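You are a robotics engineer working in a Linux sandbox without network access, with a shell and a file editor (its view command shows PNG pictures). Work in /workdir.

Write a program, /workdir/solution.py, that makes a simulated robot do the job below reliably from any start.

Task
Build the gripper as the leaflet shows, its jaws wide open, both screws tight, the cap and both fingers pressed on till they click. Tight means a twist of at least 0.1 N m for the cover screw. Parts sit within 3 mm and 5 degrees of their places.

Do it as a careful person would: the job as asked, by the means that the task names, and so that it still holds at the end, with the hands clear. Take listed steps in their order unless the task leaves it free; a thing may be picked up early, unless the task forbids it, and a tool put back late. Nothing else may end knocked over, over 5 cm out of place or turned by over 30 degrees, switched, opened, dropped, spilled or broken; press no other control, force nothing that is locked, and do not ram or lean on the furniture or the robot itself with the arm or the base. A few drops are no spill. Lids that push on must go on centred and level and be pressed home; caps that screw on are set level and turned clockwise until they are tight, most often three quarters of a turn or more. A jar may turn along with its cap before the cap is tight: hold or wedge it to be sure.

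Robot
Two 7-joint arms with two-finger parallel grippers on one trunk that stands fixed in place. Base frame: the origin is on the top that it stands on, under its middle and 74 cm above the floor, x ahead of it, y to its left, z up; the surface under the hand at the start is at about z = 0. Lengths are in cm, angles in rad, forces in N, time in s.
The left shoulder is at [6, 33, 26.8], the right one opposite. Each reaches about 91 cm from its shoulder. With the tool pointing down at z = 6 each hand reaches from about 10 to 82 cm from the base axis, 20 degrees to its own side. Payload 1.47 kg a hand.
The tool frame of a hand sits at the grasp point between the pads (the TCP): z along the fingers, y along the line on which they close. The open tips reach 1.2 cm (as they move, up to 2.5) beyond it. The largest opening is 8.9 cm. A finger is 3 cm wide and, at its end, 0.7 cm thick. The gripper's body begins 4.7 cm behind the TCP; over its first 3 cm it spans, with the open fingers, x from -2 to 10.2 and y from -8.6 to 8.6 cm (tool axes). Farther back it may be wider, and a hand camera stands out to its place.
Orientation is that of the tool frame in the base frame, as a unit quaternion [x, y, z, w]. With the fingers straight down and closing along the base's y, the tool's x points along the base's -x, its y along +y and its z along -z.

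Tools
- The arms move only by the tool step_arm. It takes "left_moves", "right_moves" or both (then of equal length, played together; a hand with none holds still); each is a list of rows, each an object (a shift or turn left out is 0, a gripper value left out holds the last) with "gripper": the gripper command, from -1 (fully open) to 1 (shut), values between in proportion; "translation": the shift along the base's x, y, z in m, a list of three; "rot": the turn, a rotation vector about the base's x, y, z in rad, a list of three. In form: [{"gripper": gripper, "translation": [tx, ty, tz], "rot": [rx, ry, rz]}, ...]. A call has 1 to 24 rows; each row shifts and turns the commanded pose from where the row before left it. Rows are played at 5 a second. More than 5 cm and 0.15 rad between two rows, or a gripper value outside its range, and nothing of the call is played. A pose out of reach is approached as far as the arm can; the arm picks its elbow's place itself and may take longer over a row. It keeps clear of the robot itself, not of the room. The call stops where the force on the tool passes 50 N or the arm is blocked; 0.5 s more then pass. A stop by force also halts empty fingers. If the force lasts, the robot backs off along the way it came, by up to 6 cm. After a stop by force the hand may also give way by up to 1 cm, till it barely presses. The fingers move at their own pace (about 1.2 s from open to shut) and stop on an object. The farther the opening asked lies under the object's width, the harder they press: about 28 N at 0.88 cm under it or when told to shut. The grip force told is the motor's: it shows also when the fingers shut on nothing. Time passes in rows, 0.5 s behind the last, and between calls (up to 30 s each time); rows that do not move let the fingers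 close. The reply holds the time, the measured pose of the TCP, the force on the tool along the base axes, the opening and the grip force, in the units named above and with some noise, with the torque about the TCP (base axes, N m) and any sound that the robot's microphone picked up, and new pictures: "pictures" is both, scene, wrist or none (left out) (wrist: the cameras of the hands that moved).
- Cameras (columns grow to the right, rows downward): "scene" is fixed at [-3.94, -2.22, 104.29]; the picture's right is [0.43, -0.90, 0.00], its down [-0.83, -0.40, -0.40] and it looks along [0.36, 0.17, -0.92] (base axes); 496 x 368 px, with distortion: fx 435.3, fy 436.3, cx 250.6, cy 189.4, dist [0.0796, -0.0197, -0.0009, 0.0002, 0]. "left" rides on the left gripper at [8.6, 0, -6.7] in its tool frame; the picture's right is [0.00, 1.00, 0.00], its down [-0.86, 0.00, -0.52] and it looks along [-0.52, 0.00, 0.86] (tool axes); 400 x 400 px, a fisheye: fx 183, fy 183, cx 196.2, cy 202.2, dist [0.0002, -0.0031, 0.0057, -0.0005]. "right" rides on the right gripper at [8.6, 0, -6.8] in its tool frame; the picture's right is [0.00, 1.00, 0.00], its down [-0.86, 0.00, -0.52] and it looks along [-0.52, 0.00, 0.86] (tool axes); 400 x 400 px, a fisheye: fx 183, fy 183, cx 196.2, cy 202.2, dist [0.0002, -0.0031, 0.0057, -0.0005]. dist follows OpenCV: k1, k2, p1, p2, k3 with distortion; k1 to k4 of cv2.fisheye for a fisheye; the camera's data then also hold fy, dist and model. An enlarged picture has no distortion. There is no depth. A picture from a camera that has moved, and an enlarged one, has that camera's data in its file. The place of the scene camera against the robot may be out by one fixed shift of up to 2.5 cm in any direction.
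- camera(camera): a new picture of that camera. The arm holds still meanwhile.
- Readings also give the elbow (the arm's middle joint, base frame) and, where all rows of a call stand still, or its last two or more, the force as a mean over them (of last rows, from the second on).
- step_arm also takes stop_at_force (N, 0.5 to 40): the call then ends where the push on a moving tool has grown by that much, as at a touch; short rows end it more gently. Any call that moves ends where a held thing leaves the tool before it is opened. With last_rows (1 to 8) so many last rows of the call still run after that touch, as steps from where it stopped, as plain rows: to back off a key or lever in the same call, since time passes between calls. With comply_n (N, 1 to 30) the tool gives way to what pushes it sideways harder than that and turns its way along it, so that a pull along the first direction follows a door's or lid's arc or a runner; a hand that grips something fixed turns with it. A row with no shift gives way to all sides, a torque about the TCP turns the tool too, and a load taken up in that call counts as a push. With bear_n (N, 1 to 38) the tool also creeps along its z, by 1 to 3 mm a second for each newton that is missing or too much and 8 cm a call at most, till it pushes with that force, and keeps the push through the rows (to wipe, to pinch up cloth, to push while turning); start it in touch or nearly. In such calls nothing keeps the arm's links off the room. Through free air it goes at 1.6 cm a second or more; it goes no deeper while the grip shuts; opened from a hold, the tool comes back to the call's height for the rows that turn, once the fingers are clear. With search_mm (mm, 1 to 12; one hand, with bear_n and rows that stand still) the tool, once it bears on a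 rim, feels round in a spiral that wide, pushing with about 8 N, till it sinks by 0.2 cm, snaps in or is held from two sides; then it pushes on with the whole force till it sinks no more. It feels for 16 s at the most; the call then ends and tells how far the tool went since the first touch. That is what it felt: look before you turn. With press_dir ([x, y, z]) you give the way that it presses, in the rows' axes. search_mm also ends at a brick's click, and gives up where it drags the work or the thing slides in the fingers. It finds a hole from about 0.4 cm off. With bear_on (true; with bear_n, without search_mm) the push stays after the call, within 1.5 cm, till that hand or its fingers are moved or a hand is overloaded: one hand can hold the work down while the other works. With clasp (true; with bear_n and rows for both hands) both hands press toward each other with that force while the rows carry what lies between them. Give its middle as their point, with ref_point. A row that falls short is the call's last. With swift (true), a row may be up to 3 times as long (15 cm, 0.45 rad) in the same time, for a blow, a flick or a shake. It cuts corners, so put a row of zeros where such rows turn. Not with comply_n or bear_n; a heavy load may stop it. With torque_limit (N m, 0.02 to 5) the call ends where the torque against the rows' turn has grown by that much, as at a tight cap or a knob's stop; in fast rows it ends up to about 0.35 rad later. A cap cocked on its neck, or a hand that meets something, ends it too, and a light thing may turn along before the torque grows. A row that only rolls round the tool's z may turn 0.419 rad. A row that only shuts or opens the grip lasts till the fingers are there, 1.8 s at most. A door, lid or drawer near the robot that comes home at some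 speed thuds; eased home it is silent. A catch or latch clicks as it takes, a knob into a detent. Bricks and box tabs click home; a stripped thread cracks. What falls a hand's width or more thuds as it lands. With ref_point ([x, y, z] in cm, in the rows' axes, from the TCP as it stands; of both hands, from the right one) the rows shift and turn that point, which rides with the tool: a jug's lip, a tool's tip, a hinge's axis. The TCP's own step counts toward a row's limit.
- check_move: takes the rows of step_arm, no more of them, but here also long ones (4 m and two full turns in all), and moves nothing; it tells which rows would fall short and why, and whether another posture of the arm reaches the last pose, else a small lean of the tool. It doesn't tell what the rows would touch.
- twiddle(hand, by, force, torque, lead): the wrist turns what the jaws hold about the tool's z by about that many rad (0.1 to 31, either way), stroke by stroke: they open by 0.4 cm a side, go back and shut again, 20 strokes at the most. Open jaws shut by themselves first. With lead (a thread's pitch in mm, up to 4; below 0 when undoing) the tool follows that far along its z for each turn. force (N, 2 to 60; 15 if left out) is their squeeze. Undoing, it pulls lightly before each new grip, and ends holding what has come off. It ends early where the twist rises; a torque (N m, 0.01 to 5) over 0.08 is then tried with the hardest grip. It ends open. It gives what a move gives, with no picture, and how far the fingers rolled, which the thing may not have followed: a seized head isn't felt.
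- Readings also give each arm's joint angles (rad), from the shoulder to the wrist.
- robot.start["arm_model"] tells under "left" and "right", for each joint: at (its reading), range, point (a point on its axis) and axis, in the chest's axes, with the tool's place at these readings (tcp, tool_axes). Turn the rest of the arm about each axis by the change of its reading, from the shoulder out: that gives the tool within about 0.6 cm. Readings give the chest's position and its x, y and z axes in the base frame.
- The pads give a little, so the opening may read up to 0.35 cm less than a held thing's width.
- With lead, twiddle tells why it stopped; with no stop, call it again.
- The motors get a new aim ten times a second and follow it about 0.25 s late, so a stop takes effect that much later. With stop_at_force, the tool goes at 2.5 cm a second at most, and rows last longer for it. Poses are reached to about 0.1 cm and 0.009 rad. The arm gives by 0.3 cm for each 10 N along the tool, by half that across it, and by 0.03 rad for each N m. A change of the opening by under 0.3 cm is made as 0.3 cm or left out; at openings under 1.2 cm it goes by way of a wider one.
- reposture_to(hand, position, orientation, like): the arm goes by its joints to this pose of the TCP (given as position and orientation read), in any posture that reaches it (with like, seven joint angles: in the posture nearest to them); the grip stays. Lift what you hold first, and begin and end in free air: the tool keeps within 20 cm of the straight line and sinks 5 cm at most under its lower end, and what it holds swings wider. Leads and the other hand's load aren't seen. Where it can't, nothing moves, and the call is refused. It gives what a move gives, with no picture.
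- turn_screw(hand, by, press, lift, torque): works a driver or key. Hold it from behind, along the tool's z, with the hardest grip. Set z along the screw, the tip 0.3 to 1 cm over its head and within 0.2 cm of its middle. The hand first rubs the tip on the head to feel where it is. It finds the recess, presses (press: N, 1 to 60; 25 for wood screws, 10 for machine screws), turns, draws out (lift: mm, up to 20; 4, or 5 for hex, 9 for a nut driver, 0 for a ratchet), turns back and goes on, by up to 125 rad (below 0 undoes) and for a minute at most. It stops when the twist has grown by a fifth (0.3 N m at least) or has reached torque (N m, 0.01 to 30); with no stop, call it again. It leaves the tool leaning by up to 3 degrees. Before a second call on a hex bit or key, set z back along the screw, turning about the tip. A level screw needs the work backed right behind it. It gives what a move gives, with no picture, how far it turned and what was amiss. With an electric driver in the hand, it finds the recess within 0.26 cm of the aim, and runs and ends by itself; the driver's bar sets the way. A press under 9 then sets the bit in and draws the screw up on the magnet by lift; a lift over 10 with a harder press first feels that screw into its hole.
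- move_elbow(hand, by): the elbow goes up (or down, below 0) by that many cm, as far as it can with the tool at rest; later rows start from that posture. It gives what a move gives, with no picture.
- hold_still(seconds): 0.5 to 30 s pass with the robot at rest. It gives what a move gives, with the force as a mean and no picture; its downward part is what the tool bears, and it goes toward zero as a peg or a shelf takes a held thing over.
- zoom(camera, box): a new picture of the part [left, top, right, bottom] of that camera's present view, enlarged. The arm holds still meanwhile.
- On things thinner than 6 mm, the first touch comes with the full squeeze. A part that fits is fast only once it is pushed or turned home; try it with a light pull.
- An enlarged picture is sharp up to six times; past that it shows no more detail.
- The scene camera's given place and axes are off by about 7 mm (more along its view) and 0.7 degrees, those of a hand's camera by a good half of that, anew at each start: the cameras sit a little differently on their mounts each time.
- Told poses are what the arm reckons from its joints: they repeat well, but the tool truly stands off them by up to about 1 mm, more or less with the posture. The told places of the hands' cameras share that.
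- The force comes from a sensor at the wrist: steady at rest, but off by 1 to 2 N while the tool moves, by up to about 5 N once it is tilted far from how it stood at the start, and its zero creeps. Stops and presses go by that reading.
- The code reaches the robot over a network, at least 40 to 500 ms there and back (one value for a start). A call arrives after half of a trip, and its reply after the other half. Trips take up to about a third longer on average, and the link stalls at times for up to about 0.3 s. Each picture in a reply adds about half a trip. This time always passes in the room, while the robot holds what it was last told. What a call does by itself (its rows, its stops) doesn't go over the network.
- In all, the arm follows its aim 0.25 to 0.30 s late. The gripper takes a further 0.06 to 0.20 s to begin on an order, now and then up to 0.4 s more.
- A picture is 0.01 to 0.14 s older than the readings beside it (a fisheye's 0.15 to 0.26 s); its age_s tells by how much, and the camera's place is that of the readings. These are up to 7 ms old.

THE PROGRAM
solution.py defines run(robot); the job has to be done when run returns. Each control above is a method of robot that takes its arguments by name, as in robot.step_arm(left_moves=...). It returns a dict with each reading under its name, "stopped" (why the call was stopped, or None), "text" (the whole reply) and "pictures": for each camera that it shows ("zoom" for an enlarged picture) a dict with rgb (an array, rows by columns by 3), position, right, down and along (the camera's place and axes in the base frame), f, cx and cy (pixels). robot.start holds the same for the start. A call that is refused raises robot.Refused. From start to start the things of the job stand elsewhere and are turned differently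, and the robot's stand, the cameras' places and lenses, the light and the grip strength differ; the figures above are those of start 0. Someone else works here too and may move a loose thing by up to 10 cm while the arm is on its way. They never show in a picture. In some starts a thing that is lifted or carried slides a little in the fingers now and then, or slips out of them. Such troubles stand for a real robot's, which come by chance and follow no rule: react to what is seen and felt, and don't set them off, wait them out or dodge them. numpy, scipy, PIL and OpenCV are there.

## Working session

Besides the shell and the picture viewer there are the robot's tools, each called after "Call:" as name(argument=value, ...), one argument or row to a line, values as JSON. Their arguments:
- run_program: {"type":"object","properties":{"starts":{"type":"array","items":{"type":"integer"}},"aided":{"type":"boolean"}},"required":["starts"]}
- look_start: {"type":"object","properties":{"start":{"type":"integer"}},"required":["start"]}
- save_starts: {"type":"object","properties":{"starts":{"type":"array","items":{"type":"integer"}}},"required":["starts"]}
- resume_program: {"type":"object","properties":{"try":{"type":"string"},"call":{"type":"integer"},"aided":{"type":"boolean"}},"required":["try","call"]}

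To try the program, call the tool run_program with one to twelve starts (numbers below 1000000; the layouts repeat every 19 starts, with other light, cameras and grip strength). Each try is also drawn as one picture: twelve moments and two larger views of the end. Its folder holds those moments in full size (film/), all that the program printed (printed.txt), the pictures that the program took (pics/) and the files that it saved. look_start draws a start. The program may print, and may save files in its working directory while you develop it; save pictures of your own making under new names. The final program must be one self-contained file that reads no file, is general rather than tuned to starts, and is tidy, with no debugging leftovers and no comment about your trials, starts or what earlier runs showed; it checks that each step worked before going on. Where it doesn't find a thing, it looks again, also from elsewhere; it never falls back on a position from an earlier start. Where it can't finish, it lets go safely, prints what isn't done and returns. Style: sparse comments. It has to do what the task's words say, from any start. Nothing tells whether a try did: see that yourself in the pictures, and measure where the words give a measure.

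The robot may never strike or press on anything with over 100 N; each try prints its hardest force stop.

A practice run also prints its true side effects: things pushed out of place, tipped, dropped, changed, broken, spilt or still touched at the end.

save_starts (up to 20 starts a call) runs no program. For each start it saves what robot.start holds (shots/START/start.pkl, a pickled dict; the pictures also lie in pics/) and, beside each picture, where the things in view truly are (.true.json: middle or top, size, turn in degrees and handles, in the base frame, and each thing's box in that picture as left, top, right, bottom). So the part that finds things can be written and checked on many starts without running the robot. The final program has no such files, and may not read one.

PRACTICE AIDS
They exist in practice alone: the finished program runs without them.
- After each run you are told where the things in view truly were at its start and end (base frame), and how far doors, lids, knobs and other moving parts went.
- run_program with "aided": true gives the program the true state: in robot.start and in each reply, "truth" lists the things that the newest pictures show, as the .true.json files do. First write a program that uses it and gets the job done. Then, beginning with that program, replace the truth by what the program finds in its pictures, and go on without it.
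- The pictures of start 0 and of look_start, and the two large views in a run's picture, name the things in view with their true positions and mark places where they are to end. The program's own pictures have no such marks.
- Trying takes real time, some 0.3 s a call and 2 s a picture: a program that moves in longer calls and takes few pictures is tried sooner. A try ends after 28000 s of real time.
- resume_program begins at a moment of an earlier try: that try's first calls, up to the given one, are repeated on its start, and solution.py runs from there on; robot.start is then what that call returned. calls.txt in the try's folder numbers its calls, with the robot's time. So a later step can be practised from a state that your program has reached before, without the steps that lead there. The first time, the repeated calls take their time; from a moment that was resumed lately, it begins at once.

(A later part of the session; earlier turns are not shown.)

```bash
cd /workdir; cat src/d_vision.py
```

```text
# ---------------------------------------------------------------- pictures and edge fitting

BINS = 12          # directions of edges told apart in a search
BLURS = (0.8, 1.5, 3.0)
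CHANCE = 0.33      # the support that an edge needs to count for a pose
SHIFTS = np.array([s for s in itertools.product(np.linspace(-1, 1, 15), repeat=2) if norm(s) < 1.05])


class View:
    """An enlarged picture with its camera; 'mount' is the hand's correction of the told camera pose."""

    def __init__(self, picture, mount):
        self.rgb, self.f = picture["rgb"], picture["f"]
        self.centre, self.half = np.array([picture["cx"], picture["cy"]]), np.array(self.rgb.shape[1::-1]) / 2
        axes = np.c_[picture["right"], picture["down"], picture["along"]]
        self.told = pose(picture["position"], Rotation.from_matrix(axes).as_matrix())
        self.mount, self.drift, self.screens, self.cache, self.spreads = mount, np.zeros(3), [], {}, {}
        self.blank = np.zeros(self.rgb.shape[:2], bool)

    @property
    def camera(self):
        return shift(*self.drift) @ self.told @ self.mount

    def project(self, points):
        p = carry(inv(self.camera), points)
        return p[..., :2] / np.maximum(p[..., 2:], 0.1) * self.f + self.centre

    def on_plane(self, pixels, z):
        pixels, camera = np.atleast_2d(pixels), self.camera
        way = np.c_[(pixels - self.centre) / self.f, np.ones(len(pixels))] @ camera[:3, :3].T
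        return camera[:3, 3] + way * (z - camera[2, 3]) / np.minimum(way[:, 2:], -1e-3)

    def scale_at(self, point):
        """Pixels to the cm."""
        return self.f / max(1.0, carry(inv(self.camera), point)[2])

    @property
    def ground_scale(self):
        return self.scale_at(self.on_plane(self.half, 0)[0])

    def field(self, blur):
        """Colour gradients as a doubled-angle vector (two channels), and the gradient at which an edge counts half."""
        if blur not in self.cache:
            image = cv2.GaussianBlur(self.rgb.astype(np.float32), (0, 0), blur)
            gx = cv2.Sobel(image, cv2.CV_32F, 1, 0, scale=blur / 8)
            gy = cv2.Sobel(image, cv2.CV_32F, 0, 1, scale=blur / 8)
            mean = np.full((1, 3), 1 / 3)
            self.cache[blur] = np.dstack([cv2.transform(gx * gx - gy * gy, mean), cv2.transform(2 * gx * gy, mean),
                                          1.0 + 0.02 * cv2.transform(image, mean)])
        return self.cache[blur]

    def responses(self, spread):
        """For each direction, how strong an edge lies within 'spread' pixels; stacked, with a blank margin."""
        if spread not in self.spreads:
            a, b, floor = cv2.split(self.field(0.8 if spread < 3 else 1.5))
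            power = np.hypot(a, b) + 1e-6
            strength = power / (power + 2 * floor ** 2)
            disc = cv2.getStructuringElement(cv2.MORPH_ELLIPSE, (2 * spread + 1,) * 2)
            layers = []
            for angle in np.arange(BINS) * 2 * PI / BINS:
                match = np.maximum((a * float(np.cos(angle)) + b * float(np.sin(angle))) / power, 0)
                layer = cv2.blur(cv2.dilate(strength * match * match, disc), (spread | 1,) * 2)
                layers.append(np.pad(100 * (layer - CHANCE) * ~self.blank, 1).astype(np.int8))
            self.spreads[spread] = np.array(layers)
        return self.spreads[spread]

    def coloured(self, colour):
        if colour not in self.cache:
            hue, spread, dull, rich, dark, bright = colour
            h, s, v = cv2.split(cv2.cvtColor(cv2.blur(self.rgb, (3, 3)).astype(np.float32), cv2.COLOR_RGB2HSV))
            self.cache[colour] = (np.abs(wrap(h - hue, 360)) <= spread) & (s >= dull) & (s <= rich) & (v >= dark) & (v <= bright)
        return self.cache[colour]

    def foreign(self):
        """Pixels that stand out from their wider surroundings."""
        if "foreign" not in self.cache:
            ground = cv2.medianBlur(self.rgb, int(6 * self.ground_scale) | 1) + np.float32(15)
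            ratio = np.log((cv2.blur(self.rgb, (3, 3)) + np.float32(15)) / ground)
            self.cache["foreign"] = (np.abs(ratio.mean(2)) > 0.17) | (np.ptp(ratio, axis=2) > 0.12)
        return self.cache["foreign"]

    def shows(self, colour, point):
        """Whether something of this colour stands out at the point."""
        (u, v), r = self.project(point).astype(int), int(self.scale_at(point))
        return (self.coloured(colour) & self.foreign())[max(0, v - r):v + r, max(0, u - r):u + r].mean() > 0.05

    def blot(self, solids, T):
        """Leaves what these solids cover out of all further searches."""
        self.blank = self.blank | grown(self.silhouette(solids, T), 0.35 * self.ground_scale)
        self.spreads = {}

    def erase(self, model):
        """Takes the model's own edges out of the picture."""
        known = np.zeros(self.rgb.shape[:2], bool)
        points, tangents, lengths = model.outline(self, [])
        for k in np.linspace(-0.5, 0.5, 5):
            known[tuple(self.project(carry(model.T, points + k * tangents * lengths[:, None])).round().astype(int).T[::-1])] = True
        self.cache, self.spreads = {blur: self.field(blur).copy() for blur in BLURS}, {}
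        for blur in BLURS:
            self.cache[blur][grown(known, 1.5 + blur), :2] = 0

    def crowding(self, colour, size):
        """How densely edges lie on this colour, round each pixel."""
        a, b, floor = cv2.split(self.field(0.8))
        power = np.hypot(a, b)
        return cv2.GaussianBlur(power / (power + 3 * floor ** 2) * grown(self.coloured(colour), 2), (0, 0), size)

    def busy_spots(self):
        """Pixels where edges of several directions crowd, with how much they do."""
        scale, (a, b, floor) = self.ground_scale, cv2.split(self.field(0.8))
        power = np.hypot(a, b)
        whole, a, b = (cv2.GaussianBlur(c * ~self.blank / (power + 3 * floor ** 2), (0, 0), 0.5 * scale) for c in (power, a, b))
        busy = whole - np.hypot(a, b)
        peaks = (busy >= cv2.dilate(busy, np.ones((int(1.6 * scale) | 1,) * 2))) & (busy > 0.2)
        return np.argwhere(peaks)[:, ::-1].astype(float), busy[peaks]

    def sample(self, image, pixels):
        flat = pixels.reshape(len(pixels), -1, 2).astype(np.float32)
        found = cv2.remap(image, flat, None, cv2.INTER_LINEAR, borderMode=cv2.BORDER_REPLICATE)
        return found.reshape(pixels.shape[:-1] + image.shape[2:])

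    def open_to(self, points, screens=(), margin=4):
        """Which points lie in the picture, hidden neither by the robot nor by the screens."""
        pixels = self.project(points)
        seen = (np.abs(pixels + 0.5 - self.half) < self.half - margin - 0.5).all(1)
        seen[seen] = ~self.blank[tuple(pixels[seen].astype(int).T[::-1])]
        for shape, T in self.screens + list(screens):
            if seen.any():
                back = inv(T)
                seen[seen] = ~shape.hides(carry(back, points[seen]), carry(back, self.camera[:3, 3]))
        return seen

    def normals(self, points, tangents):
        pixels = self.project(points)
        return pixels, unit(self.project(points + 0.01 * tangents) - pixels)[:, ::-1] * (1, -1)

    def nearest_edges(self, pixels, normals, blur, reach):
        """Offset along each normal to the likeliest picture edge, that edge's strength (0 to 1), and its weight.

        With a wide reach, the points first agree on one shift."""
        step = max(0.5, blur * 0.7)
        count = int(np.ceil(reach * (1.3 if reach > 4 else 1) / step))
        offsets = np.arange(-count - 1, count + 2) * step
        spots = pixels[:, None] + offsets[:, None] * normals[:, None]
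        side = normals[:, None, ::-1] * (1.5 * blur, -1.5 * blur)
        field = sum(self.sample(self.field(blur), spots + k * side) for k in (-1, 0, 1)) / 3
        nx, ny = normals.T[..., None]
        power = np.sqrt(np.maximum(field[..., 0] * (nx * nx - ny * ny) + field[..., 1] * 2 * nx * ny, 0))
        left, mid, right, offsets = power[:, :-2], power[:, 1:-1], power[:, 2:], offsets[1:-1]
        strength = mid ** 2 / (mid ** 2 + field[:, 1:-1, 2] ** 2) * ((mid >= left) & (mid > right))
        rows, agreed = np.arange(len(pixels)), np.zeros(len(pixels))
        if reach > 4:
            soft = strength.copy()
            for k in range(1, count // 3 + 1):
                fade = np.exp(-(4.5 * k / count) ** 2)
                soft[:, k:] = np.maximum(soft[:, k:], fade * strength[:, :-k])
                soft[:, :-k] = np.maximum(soft[:, :-k], fade * strength[:, k:])
            along = reach * SHIFTS @ normals.T
            votes = soft[rows, np.round(along / step).astype(int) + count].sum(1)
            agreed, reach = along[(votes * (1 - 0.1 * (SHIFTS ** 2).sum(1))).argmax()], reach / 2
        best = (strength * np.exp(-((offsets - agreed[:, None]) / reach) ** 2)).argmax(1)
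        left, mid, right, strength = (a[rows, best] for a in (left, mid, right, strength))
        miss = offsets[best] + (0.5 * (right - left) / (2 * mid - left - right + 1e-6)).clip(-0.5, 0.5) * step
        return miss, strength, strength / np.sqrt(1 + ((miss - agreed) / (0.35 * reach)) ** 2) / blur

    def silhouette(self, solids, T):
        mask = np.zeros(self.rgb.shape[:2], np.uint8)
        for s in solids:
            corners = carry(T, np.vstack([np.c_[s["outline"], np.full(len(s["outline"]), z)] for z in s["z"]]))
            depth = carry(inv(self.camera), corners)[:, 2] - 1
            if not s["cut"] and depth.max() > 0:
                (a, da), (b, db) = ((corners[side], depth[side, None]) for side in (depth > 0, depth <= 0))
                crossings = (a[:, None] * -db + b * da[:, None]) / (da[:, None] - db)
                pixels = self.project(np.vstack([a, crossings.reshape(-1, 3)]))
                cv2.fillConvexPoly(mask, cv2.convexHull(pixels.round().astype(np.int32)), 1)
        return mask > 0


class Model:
    """Shapes that move as one, with how far their pose may stray: (shifts, turns) along the axes of 'frame'."""

    def __init__(self, members, T, leeway, frame=None):
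        self.members = [(members, np.eye(4))] if isinstance(members, Shape) else members
        self.T = self.prior = T
        axes = np.kron(np.eye(2), np.eye(3) if frame is None else frame[:3, :3])
        self.hold = 3.0 / np.array(leeway)[:, None] * axes.T
        self.share = self.least = self.gain = self.length = 0.0

    def placed(self):
        return [(shape, self.T @ T) for shape, T in self.members]

    @property
    def first(self):
        return self.T @ self.members[0][1]

    def outline(self, view, screens):
        """Visible edge points and tangents in the model's frame, and the length that each stands for."""
        runs, placed = [], self.placed()
        for (shape, own), member in zip(self.members, placed):
            T = member[1]
            points, tangents = shape.edges_from(carry(inv(T), view.camera[:3, 3]))
            seen = view.open_to(carry(T, points), screens + [m for m in placed if m is not member])
            runs.append((carry(own, points[seen]), tangents[seen] @ own[:3, :3].T, np.full(seen.sum(), shape.spacing)))
        return [np.concatenate(part) for part in zip(*runs)]


def schedule(reach):
    """Blur and reach, from coarse to fine."""
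    reaches = np.geomspace(max(reach, 2.5), 2.0, 3 + int(2.2 * np.log2(max(reach, 2.5) / 2)))
    return [(min(BLURS, key=lambda b: abs(b - r / 10)), r) for r in reaches] + [(0.8, 2.0)]


def fit(views, models, slack, screens=(), wobble=0.05, calibrate=False):
    """Draws the models, which may be out by 'slack', onto the pictures' edges, and notes how well they agree.

    Each camera may stand off by 'wobble'; with 'calibrate', their common mount is corrected too."""
    views, n = [copy.copy(v) for v in views], 6 * len(models)
    size, drifts = n + 3 * len(views) + 6, [v.drift for v in views]
    steps = schedule(slack * max(v.scale_at(models[0].T[:3, 3]) for v in views))
    for k, (blur, reach) in enumerate(steps):
        if k in (0, len(steps) // 2 + 1):
            outlines = [[m.outline(v, list(screens) + [p for other in models if other is not m for p in other.placed()])
                         for v in views] for m in models]
        H, g = np.zeros((size, size)), np.zeros(size)

        def add(columns, A, b):
            H[np.ix_(columns, columns)] += A.T @ A
            g[columns] += A.T @ b

        for i, model in enumerate(models):
            own_columns, found, lengths = 6 * i + np.arange(6), [np.zeros(1)], [np.full(1, 0.01)]
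            add(own_columns, model.hold, model.hold @ gap_between(model.T, model.prior))
            for j, (view, (points, tangents, length)) in enumerate(zip(views, outlines[i])):
                if not len(points):
                    continue
                points, camera = carry(model.T, points), view.camera
                pixels, normals = view.normals(points, tangents @ model.T[:3, :3].T)
                miss, strength, weight = view.nearest_edges(pixels, normals, blur, reach)
                p = carry(inv(camera), points)
                slope = np.c_[normals, -(normals * p[:, :2]).sum(1) / p[:, 2]] * (view.f / p[:, 2] * weight)[:, None]
                outer = slope @ camera[:3, :3].T
                add(np.r_[own_columns, n + 3 * j + np.arange(3), size - 6:size],
                    np.c_[outer, np.cross(points - model.T[:3, 3], outer), -outer, -slope, np.cross(slope, p)], miss * weight)
                found.append(strength * np.exp(-0.125 * miss ** 2))
                lengths.append(length)
            model.least = min([f @ l / l.sum() for f, l in zip(found, lengths) if l.sum() > 1.5], default=0)
            found, lengths = np.concatenate(found), np.concatenate(lengths)
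            model.length, model.share = lengths.sum(), found @ lengths / lengths.sum()
            model.gain = (model.share - CHANCE) * model.length
        for j, (view, off) in enumerate(zip(views, np.broadcast_to(wobble, len(views)))):
            add(n + 3 * j + np.arange(3), np.eye(3) * 3 / off, (drifts[j] - view.drift) * 3 / off)
        hold = np.diag(3 / np.array([0.3, 0.3, 0.6, 0.006, 0.006, 0.006]) * (1 if calibrate else 1e4))
        add(np.arange(size - 6, size), hold, hold @ gap_between(views[0].mount, np.eye(4)) * calibrate)
        step = np.linalg.solve(H, g)
        for i, model in enumerate(models):
            model.T = nudged(model.T, step[6 * i:6 * i + 6])
        for j, view in enumerate(views):
            view.drift = view.drift + step[n + 3 * j:n + 3 * j + 3]
        if calibrate:
            views[0].mount[:] = views[0].mount @ nudged(np.eye(4), step[-6:])
    return views


def search(views, shape, poses, places, grain):
    """Slides each pose over the places; gives the best placing of each with its gain, best first."""
    centre, places = places.mean(0), places.astype(np.float32)
    totals = np.zeros((len(poses), len(places)), np.float32)
    for view in views:
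        pixels, back = view.project(places + carry(poses[0], shape.middle)), inv(view.camera)
        scale = view.ground_scale
        near = np.flatnonzero((np.abs(pixels - view.half) < view.half + scale * shape.radius).all(1))
        if not len(near):
            continue
        layers = view.responses(int(np.clip(round(0.7 * grain * scale), 1, 9)))
        (_, height, width), centre = layers.shape, places[near].mean(0)
        moves = (places[near] @ back[:3, :3].T).astype(np.float32).T[..., None]
        for total, T in zip(totals, poses):
            points, tangents, length = shape.sketch(carry(inv(T), view.camera[:3, 3] - centre))
            points = carry(T, points)
            normals = view.normals(points + centre, tangents @ T[:3, :3].T)[1]
            layer = np.round(heading(normals.T) * BINS / PI).astype(np.int32) % BINS
            x, y, z = moves + carry(back, points).astype(np.float32).T[:, None]
            z = np.float32(view.f) / np.maximum(z, 1)
            u = (x * z + np.float32(view.centre[0] + 1.5)).clip(0, width - 1).astype(np.int32)
            v = (y * z + np.float32(view.centre[1] + 1.5)).clip(0, height - 1).astype(np.int32)
            total[near] += layers.take((layer * height + v) * width + u).sum(1, dtype=np.int32) * (length / 100)
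    return [(totals[i].max(), shift(*places[totals[i].argmax()]) @ poses[i]) for i in np.argsort(-totals.max(1))]


def grid(centre, half, grain, heights=(0.0,)):
    xs, ys = (c + grain * np.arange(-round(h / grain), round(h / grain) + 1) for c, h in zip(centre, np.broadcast_to(half, 2)))
    return np.array(list(itertools.product(xs, ys, heights)))


def grown(mask, pixels):
    return cv2.dilate(mask.astype(np.uint8), cv2.getStructuringElement(cv2.MORPH_ELLIPSE, (int(2 * pixels) | 1,) * 2)) > 0


def tint(views, kind, T, alone=False):
    """How much of what the thing would cover has its colour; if it lies alone, also how well it stands out."""
    counts = np.array([0, 1.0, 0, 1.0])
    for view in views:
        covered, coloured = view.silhouette(kind.bulk, T), view.coloured(kind.colour) & ~view.blank
        if alone:
            ring = grown(covered, 0.9 * view.ground_scale) & ~grown(covered, 0.35 * view.ground_scale) & ~view.blank
            coloured = coloured & view.foreign()
            counts[2:] += (ring & coloured).sum(), ring.sum()
        counts[:2] += (covered & coloured).sum(), (covered & ~view.blank).sum() + 0.3 * (covered & view.blank).sum()
    return counts[0] / counts[1] - counts[2] / counts[3]
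```

```bash
cd /workdir; cat src/e_motion.py
```

```text
# ---------------------------------------------------------------- kinematics and clearance

WIDEST = 8.9
NO_LOAD = np.zeros((0, 4))


def tip_reach(gap):
    """How far the fingertips stand out beyond the TCP."""
    return np.sqrt(25 - (gap - 2.1) ** 2 / 4) - 2.48


def jaw_balls(gap):
    """The two jaws as balls (x, y, z, radius) in the tool frame."""
    tip, half, balls = tip_reach(gap), gap / 2, []
    for s in (-1, 1):
        balls += [(x, s * (half + 0.33), tip - z, 0.33)
                  for x in (-1.2, -0.6, 0, 0.6, 1.2) for z in (0.33, 0.9, 1.6, 2.5, 3.5)]
        balls += [(x, s * (half + y), tip - 0.1, 0.1) for x in (-1.42, 1.42) for y in (0.1, 0.55)]
        balls += [(x, s * (half + 0.9), tip - z, 0.32) for x in (-0.45, 0.45) for z in (1.15, 2, 3)]
        balls += [(x, s * (half + 0.8), tip - z, 0.8) for x in (-0.6, 0.6) for z in (4.6, 5.8)]
        balls += [(0, s * (half + 2.3), tip - 5.8, 1.0), (0, s * (4.2 + 0.39 * gap), tip - 6.8, 1.1)]
    return np.array(balls)


PALM_BALLS = np.array(
    [(0, y, -6.7, 2.1) for y in (-3.3, 0, 3.3)] + [(0, y, -9.7, 3.0) for y in (-2.4, 2.4)]
    + [(8.5, 0, -7.5, 2.0), (5.5, 0, -9.5, 1.2), (-4.2, 0, -8.5, 2.0), (-4.2, 0, -10.8, 2.0)]
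    + [(0, 0, -z, 4.5) for z in (13.5, 17, 21, 25)])


def hand_balls(gap):
    return np.vstack([jaw_balls(gap), PALM_BALLS])


def hand_screens(tool, gap):
    return [(PALM, tool)] + [(JAW, tool @ turn(Z, a) @ shift(0, gap / 2, tip_reach(gap))) for a in (0, PI)]


def hand_blocks(tool, gap):
    found = blocks_of([prism(rect(-6.3, 10.6, -2.5, 2.5), -13, -5.3), rod(4.6, -30, -11)], tool)
    return found + [b for shape, T in hand_screens(tool, gap) for b in blocks_of(shape.solids, T)]


def placed(poses, balls):
    """The balls at each of the poses."""
    centres = balls[:, :3] @ poses[:, :3, :3].transpose(0, 2, 1) + poses[:, None, :3, 3]
    return np.concatenate([centres, np.broadcast_to(balls[:, 3:], centres.shape[:2] + (1,))], 2)


def dots(points, radius=0.0):
    """Each point as a set of one ball."""
    return np.c_[points, np.full(len(points), radius)][:, None]


def block(x0, x1, y0, y1, z0, z1):
    low, high = np.array([x0, y0, z0], float), np.array([x1, y1, z1], float)
    return pose((low + high) / 2), (high - low) / 2, False


def blocks_of(solids, T):
    """Solids as obstacles: pose, half sizes, whether round."""
    blocks = []
    for s in solids:
        if not s["cut"]:
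            low, high = np.r_[s["outline"].min(0), s["z"][0]], np.r_[s["outline"].max(0), s["z"][1]]
            blocks.append((T @ pose((low + high) / 2), (high - low) / 2, "r" in s))
    return blocks


def distances(balls, blocks):
    """For each set of balls, its least distance from the blocks (4 cm at most)."""
    least = np.full(len(balls), 4.0)
    low = (balls[..., :3] - balls[..., 3:]).reshape(-1, 3).min(0) - 4
    high = (balls[..., :3] + balls[..., 3:]).reshape(-1, 3).max(0) + 4
    for T, half, is_round in blocks:
        extent = np.abs(T[:3, :3]) @ half
        if (T[:3, 3] + extent < low).any() or (T[:3, 3] - extent > high).any():
            continue
        p = np.abs((balls[..., :3] - T[:3, 3]) @ T[:3, :3])
        d = np.stack([np.hypot(p[..., 0], p[..., 1]) - half[0], p[..., 2] - half[2]], -1) if is_round else p - half
        distance = np.sqrt((np.maximum(d, 0) ** 2).sum(-1)) + np.minimum(d.max(-1), 0)
        least = np.minimum(least, (distance - balls[..., 3]).min(-1))
    return least


def clearance(balls, blocks):
    """The same, with the table as a further block."""
    return np.minimum((balls[..., 2] - balls[..., 3]).min(-1), distances(balls, blocks))


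class Arm:
    def __init__(self, model, chest):
        self.zero, self.limits = np.array(model["at"]), np.array(model["range"]) + (0.05, -0.05)
        self.points, self.axes = np.array(model["point"]) + chest, unit(np.array(model["axis"]))
        self.tcp = pose(np.add(model["tcp"], chest), Rotation.from_matrix(np.transpose(model["tool_axes"])).as_matrix())
        self.foot, self.roll_sense = self.points[0] * (1, 1, 0), np.sign(self.axes[6] @ self.tcp[:3, 2])
        shoulder, top, elbow, wrist = self.points[[0, 2, 3, 4]]
        bend = wrist + self.axes[4] * ((elbow - wrist) @ self.axes[4])
        self.link_balls = {
            2: [(*c, 7.5) for c in np.linspace(shoulder, top, 5)[2:]] + [(*(elbow + k * self.axes[3]), 6) for k in (-5, 5)],
            4: [(*c, 5.5) for c in np.linspace(bend, wrist, 7)] + [(*(wrist + k * self.axes[5]), 5) for k in (-4.5, 4.5)]}

    def frames(self, q):
        """For each posture, how each link has moved from the model's posture."""
        angles = np.atleast_2d(q) - self.zero
        steps = np.tile(np.eye(4), angles.shape + (1, 1))
        steps[..., :3, :3] = Rotation.from_rotvec((angles[..., None] * self.axes).reshape(-1, 3)).as_matrix().reshape(-1, 7, 3, 3)
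        steps[..., :3, 3] = self.points - np.einsum("njab,jb->nja", steps[..., :3, :3], self.points)
        for j in range(1, 7):
            steps[:, j] = steps[:, j - 1] @ steps[:, j]
        return steps

    def tool(self, q):
        return self.frames(q)[:, 6] @ self.tcp

    def balls(self, q):
        frames = self.frames(q)
        return np.concatenate([placed(frames[:, j], np.array(b)) for j, b in self.link_balls.items()], 1)

    def solve(self, goals, q, rounds=40, relax=0.1):
        """Postures for the tool poses, found from the seeds q, and which of them arrive."""
        q = np.array(q, float)
        for k in range(rounds + 1):
            frames = self.frames(q)
            T = frames[:, 6] @ self.tcp
            error = np.c_[(goals[..., :3, 3] - T[:, :3, 3]) / 30,
                          Rotation.from_matrix(goals[..., :3, :3] @ T[:, :3, :3].transpose(0, 2, 1)).as_rotvec()]
            if k == rounds:
                return q, norm(error, axis=1) < 0.003
            axes = np.einsum("njab,jb->nja", frames[..., :3, :3], self.axes)
            points = np.einsum("njab,jb->nja", frames[..., :3, :3], self.points) + frames[..., :3, 3]
            J = np.concatenate([np.cross(axes, T[:, None, :3, 3] - points) / 30, axes], 2).transpose(0, 2, 1)
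            ease = -relax * self.strain(q, slope=True).clip(-2, 2) * (k < rounds - 8)
            wanted = error - np.einsum("nij,nj->ni", J, ease)
            pull = np.linalg.solve(J @ J.transpose(0, 2, 1) + 0.002 * np.eye(6), wanted[..., None])[..., 0]
            step = ease + np.einsum("nij,ni->nj", J, pull)
            q = (q + step / np.maximum(1, np.abs(step).max(1, keepdims=True) / 0.5)).clip(*self.limits.T)

    def strain(self, q, slope=False):
        """How awkward a posture is: a twisted upper arm, joints near their stops."""
        over = q - q.clip(self.limits[:, 0] + 0.35, self.limits[:, 1] - 0.35)
        twist = np.array([0, 0, 0.5, 0, 0.05, 0, 0])
        return 2 * twist * q + 12 * over if slope else (twist * q ** 2 + 6 * over ** 2).sum(-1)

    def stretch(self, tools):
        """Roughly how far the wrist would be outside its easy reach."""
        out = norm(tools[..., :3, 3] - 24.7 * tools[..., :3, 2] - self.points[0], axis=-1)
        return np.maximum(0, np.maximum(out - 66, 25 - out))

    def seeds(self, goal, now):
        swing = heading(goal[:3, 3] - self.foot) * self.axes[0, 2]
        rough = [(swing, 0, 0, 2.0, a, b, c) for a, b in ((0, 1.2), (-1.5, 1.2), (1.5, 1.2), (0, -0.6), (-2.6, 0.8), (2.6, 0.8))
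                 for c in (-2.1, 0, 2.1)]
        return np.vstack([now, rough]).clip(*self.limits.T)


COLUMN = Shape([rod(6.4, 0, 1.3), rod(4.9, 1.3, 15), rod(6.8, 15, 34)], 5, 0.2)
STAND = Shape([rod(5.6, 0, 10), prism(rect(-9, 6.5, -3.2, 3.2), 9, 13), rod(3.5, 13, 100, (-2, 0))], 5, 0.2)
ROBOT = [(COLUMN, shift(6, -33)), (COLUMN, shift(6, 33)), (STAND, np.eye(4))]
BERTH = [rod(6.5, 0, 1.4), rod(7.3, 1.4, 3), rod(8.1, 3, 9), rod(7.5, 9, 34)]   # what the robot keeps free round a column
COLUMNS = [b for _, T in ROBOT[:2] for b in blocks_of(BERTH, T)]
TRUNK = blocks_of(STAND.solids, np.eye(4))


class Rig:
    """The robot, with the aims last given to it."""

    def __init__(self, robot):
        self.robot, self.state = robot, dict(robot.start)
        chest = np.array(self.state["chest position"])
        self.arms = {h: Arm(robot.start["arm_model"][h], chest) for h in HANDS}
        self.aim = {h: self.tool(h) for h in HANDS}
        self.mount = {h: np.eye(4) for h in HANDS}
        self.lens = {h: inv(self.tool(h)) @ View(robot.start["pictures"][h], self.mount[h]).told for h in HANDS}
        self.load, self.parked = {h: NO_LOAD for h in HANDS}, {h: self.joints(h) for h in HANDS}
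        self.random, self.heard, self.barred = np.random.default_rng(0), "", []

    def call(self, name, **arguments):
        try:
            reply = getattr(self.robot, name)(**arguments)
        except self.robot.Refused as refusal:
            raise Refusal(refusal) from None
        self.state.update(reply)
        self.heard += reply.get("heard") or ""
        called(name, arguments, reply)
        if "left the tool" in (reply["stopped"] or ""):
            self.aim = {h: self.tool(h) for h in HANDS}
            raise Failed("a thing left the jaws")
        return reply

    def tool(self, hand):
        return pose(self.state[hand + "_position"], Rotation.from_quat(self.state[hand + "_orientation"]).as_matrix())

    def joints(self, hand):
        return np.array(self.state[hand + "_joint angles"])

    def gap(self, hand):
        return self.state[hand + "_finger_gap"]

    def force(self, hand):
        return np.array(self.state[hand + "_wrist_force"])

    def torque(self, hand):
        return self.state[hand + "_torque"][2]

    def eye(self, hand):
        """The camera's pose in the tool frame."""
        return self.lens[hand] @ self.mount[hand]

    # ---- straight moves

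    def line(self, hand, goal, step=4.0, **options):
        """Moves straight to the goal in rows of 'step' cm; returns why it stopped, if it did."""
        start = self.aim[hand]
        whole = gap_between(start, goal)
        n = int(max(1, np.ceil(norm(whole[:3]) / step), np.ceil(norm(whole[3:]) / np.clip(0.1 * step, 0.02, 0.13))))
        marks = np.round(np.outer(np.arange(n + 1) / n, whole * (0.01, 0.01, 0.01, 1, 1, 1)), 4)
        rows = [{"translation": d[:3].tolist(), "rot": d[3:].tolist()} for d in np.round(np.diff(marks, axis=0), 4)]
        for k in range(0, n, 24):
            stopped = self.call("step_arm", **{hand + "_moves": rows[k:k + 24]}, **options)["stopped"]
            if stopped:
                self.aim[hand] = self.tool(hand)
                if "row's line" in stopped:
                    way = unit(whole[:3])
                    self.aim[hand][:3, 3] = start[:3, 3] + way * ((self.tool(hand) - start)[:3, 3] @ way)
                    self.aim[hand][:3, :3] = (start if norm(whole[3:]) < 0.01 else self.tool(hand))[:3, :3]
                return stopped
        self.aim[hand] = nudged(start, marks[-1] * (100, 100, 100, 1, 1, 1))
        short = gap_between(self.tool(hand), self.aim[hand])
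        if norm(short[:3]) > 1.0 or norm(short[3:]) > 0.08:
            self.aim[hand] = self.tool(hand)
            return "fell short"
        return None

    def feel_in(self, hand, force):
        """Bears down and feels round for the way in."""
        self.call("step_arm", **{hand + "_moves": [{}] * 3}, bear_n=force, search_mm=2, press_dir=[0, 0, -1])
        self.aim[hand] = self.tool(hand)

    def twist(self, hand, point, angle, press, torque):
        """Turns clockwise about the vertical through the point while bearing down; tells whether the torque ended it."""
        reply = self.call("step_arm", **{hand + "_moves": [{"rot": [0, 0, -angle / 24]}] * 24}, bear_n=press, press_dir=[0, 0, -1],
                          torque_limit=torque, ref_point=(point - self.tool(hand)[:3, 3]).tolist())
        trace("  twist", wrap(heading(self.aim[hand][:3, 0]) - heading(self.tool(hand)[:3, 0])), "dz", (self.tool(hand) - self.aim[hand])[2, 3], self.force(hand), np.array(self.state[hand + "_torque"]), "q7", self.joints(hand)[6], self.gap(hand))
        self.aim[hand] = self.tool(hand)
        return "torque" in (reply["stopped"] or "")

    def jaws(self, hand, gap):
        """Opens or shuts to this gap; 0 is the hardest grip."""
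        self.call("step_arm", **{hand + "_moves": [{"gripper": float(np.clip(1 - 2 * gap / WIDEST, -1, 1))}]})

    def rest(self, hand, rows=2):
        """Waits, and takes the pose reached for the aim; after a press the two may have drifted apart."""
        self.call("step_arm", **{hand + "_moves": [{}] * rows})
        self.aim[hand] = self.tool(hand)

    # ---- planned moves

    def room(self, hand, q, blocks, gap=None, alone=False):
        """Clearance of arm, hand and load in each posture, from the blocks and from the robot itself.

        With 'alone', the other arm is taken to be parked."""
        arm, second = self.arms[hand], other(hand)
        own = np.vstack([hand_balls(self.gap(hand) if gap is None else gap), self.load[hand]])
        hands, links = placed(arm.tool(q), own), arm.balls(q)
        least = np.minimum(clearance(hands, blocks + COLUMNS + TRUNK), clearance(links, blocks + TRUNK))
        least = np.minimum(least, clearance(links[:, 7:], COLUMNS))
        stout = hands[:, own[:, 3] > 0.9]
        theirs = self.arms[second].balls(self.parked[second] if alone else self.joints(second))
        theirs[:, :5, 3] += 3
        theirs[:, 0] = *self.arms[second].points[0], 15   # the robot keeps this far from a shoulder
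        if not alone:
            theirs = np.concatenate([theirs, placed(self.tool(second)[None], np.vstack([PALM_BALLS, self.load[second]]))], 1)
        for a, b in ((stout, links[:, :5]), (np.concatenate([stout, links], 1), theirs)):
            apart = norm(a[:, :, None, :3] - b[:, None, :, :3], axis=-1) - a[:, :, None, 3] - b[:, None, :, 3]
            least = np.minimum(least, apart.min((1, 2)))
        return least

    def postures(self, hand, poses, blocks, gap=None, margin=0.0, alone=False):
        """Postures for the first pose from which the others follow in straight moves, easiest first, with costs."""
        arm, now = self.arms[hand], self.joints(hand)
        q, good = arm.solve(poses[0], arm.seeds(poses[0], now))
        q = q[good]
        if not len(q):
            return []
        q = q[np.unique(np.round(q / 0.4), axis=0, return_index=True)[1]]
        good, cost, after = self.room(hand, q, blocks, gap, alone) > margin, arm.strain(q), q
        for T in poses[1:]:
            before = after
            after, arrives = arm.solve(T, before, 12)
            good &= arrives & (np.abs(after - before).max(1) < 1.2) & (self.room(hand, after, [], gap, alone) > -0.5)
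            good &= clearance(arm.balls(after), blocks) > 0
            cost = np.maximum(cost, arm.strain(after))
        cost = cost + 0.12 * norm(q - now, axis=1) + 0.6 * (np.abs(after[:, 5]) < 0.2)
        for barred in [p for h, p in self.barred if h == hand]:
            good &= np.abs(q - barred).max(1) > 0.3
        return [(cost[i], q[i]) for i in np.argsort(cost) if good[i]]

    def route(self, hand, goal, blocks):
        """Postures that lead to the goal posture in clear joint moves, or None."""
        arm, start = self.arms[hand], self.joints(hand)
        ends = self.room(hand, np.array([start, goal]), blocks)

        def advance(a, b, margin):
            q = np.linspace(a, b, 4 + int(np.abs(b - a).max() / 0.05))
            at = arm.tool(q)[:, :3, 3]
            needed = np.minimum(margin, np.min([min(e, 0.8 * e) - 0.1 + 0.08 * margin * norm(at - arm.tool(p)[0, :3, 3], axis=1)
                                                for e, p in zip(ends, (start, goal))], axis=0))
            clear = self.room(hand, q, blocks) > needed
            return b if clear.all() else q[max(0, clear.argmin() - 3)]

        def withdrawn(q):
            T = arm.tool(q)[0]
            inward = unit((arm.foot - T[:3, 3]) * (1, 1, 0))
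            ways = [rise * (Z + k * inward) for k in (0, 0.5, -1) for rise in (5, 10, 16, 22)]
            ways += [10 * (np.cos(a) * X + np.sin(a) * Y + 0.3 * Z) for a in np.arange(6) * PI / 3]
            return arm.solve(np.array([shift(*way) @ T for way in ways]), [q] * len(ways), 12)[0]

        def shortened(path, margin):
            if len(path) == 1:
                return []
            far = next((i for i in range(len(path) - 1, 1, -1) if advance(path[0], path[i], margin) is path[i]), 1)
            return [path[far]] + shortened(path[far:], margin)

        if advance(start, goal, 2.5) is goal:
            return [goal]
        for margin, attempts in ((2.5, 70), (1.2, 250)):
            trees = [[[end, q] for q in withdrawn(end) if advance(end, q, margin) is q] + [[end]] for end in (start, goal)]
            for attempt in range(attempts):
                branches = [tree[attempt % len(tree)] for tree in trees]
                meeting = branches[1][-1]
                if attempt >= 12:
                    meeting = self.random.normal((branches[0][-1] + meeting) / 2, min(0.1 + 0.012 * attempt, 1)).clip(*arm.limits.T)
                    branches = [min(tree, key=lambda branch: norm((branch[-1] - meeting)[:6])) for tree in trees]
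                for tree, branch in zip(trees, branches):
                    tree.append(branch + [advance(branch[-1], meeting, margin)])
                if all(tree[-1][-1] is meeting for tree in trees):
                    return shortened(trees[0][-1] + trees[1][-1][-2::-1], margin)
        return None

    def swing(self, hand, goal, q):
        """One joint move; where the robot will not plan it, the tool is led along the same way. Tells whether it arrived."""
        try:
            stopped = self.call("reposture_to", hand=hand, position=goal[:3, 3].tolist(), like=q.tolist(),
                                orientation=Rotation.from_matrix(goal[:3, :3]).as_quat().tolist())["stopped"]
            self.aim[hand] = self.tool(hand) if stopped else goal.copy()
            return not stopped
        except Refusal:
            start = self.joints(hand)
            way = [self.aim[hand], *self.arms[hand].tool(np.linspace(start, q, 3 + int(np.abs(q - start).max() / 0.3))[1:-1]), goal]
            for behind, ahead in zip(way, way[1:]):
                if self.line(hand, ahead, 3.0):
                    trace("refused", hand, q, "stuck", self.joints(hand) - q)
                    self.line(hand, behind, 3.0)
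                    return False
            trace("refused", hand, q, "glided", self.joints(hand) - q)
            return np.abs(self.joints(hand) - q).max() < 0.7

    def travel(self, hand, goal, q, blocks):
        """Goes through free air to the goal pose, in posture q. Tells whether it arrived."""
        arm, path = self.arms[hand], self.route(hand, q, blocks)
        if path is None:
            return False
        stops = [p for a, b in zip([self.joints(hand)] + path, path) for p in np.linspace(a, b, 2 + int(np.abs(b - a).max() / 1.3))[1:]]
        if all(self.swing(hand, arm.tool(p)[0], p) for p in stops[:-1]) and self.swing(hand, goal, q):
            return True
        self.barred.append((hand, q))
        return False

    def reach(self, hand, poses, blocks, gap=None):
        """Travels to the first pose, in a posture fit for the others."""
        return any(self.travel(hand, poses[0], q, blocks) for _, q in self.postures(hand, poses, blocks, gap)[:4])

    # ---- pictures

    def snap(self, hand, point, half):
        """An enlarged picture from the hand's camera, of what lies within 'half' cm of the point."""
        fisheye = self.robot.start["pictures"][hand]
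        p = carry(inv(self.tool(hand) @ self.eye(hand)), point)
        centre = np.array([fisheye["cx"], fisheye["cy"]]) + fisheye["f"] * unit(p[:2]) * angle_between(p, Z)
        size = np.clip(fisheye["f"] * np.arctan(half / norm(p)), 33, 110)
        centre = centre.clip(size, np.array(fisheye["rgb"].shape[1::-1]) - size)
        box = np.round(np.r_[centre - size, centre + size]).astype(int).tolist()
        view = View(self.call("zoom", camera=hand, box=box)["pictures"]["zoom"], self.mount[hand])
        view.screens = ROBOT + [screen for h in HANDS for screen in hand_screens(self.tool(h), self.gap(h))]
        keep(view, self, hand)
        return view

    def viewpoint(self, hand, point, distance, yaw, lean, above=0.14):
        """The tool pose whose camera sees the point, clear of the jaws, leaning so far from the vertical."""
        eye = self.eye(hand)
        sight = eye[:3, :3] @ turn(X, above)[:3, 2]
        T = tool_down(yaw, angle_between(sight, Z) - lean)
        return pose(point - carry(T, eye[:3, 3] + sight * distance), T[:3, :3])
```

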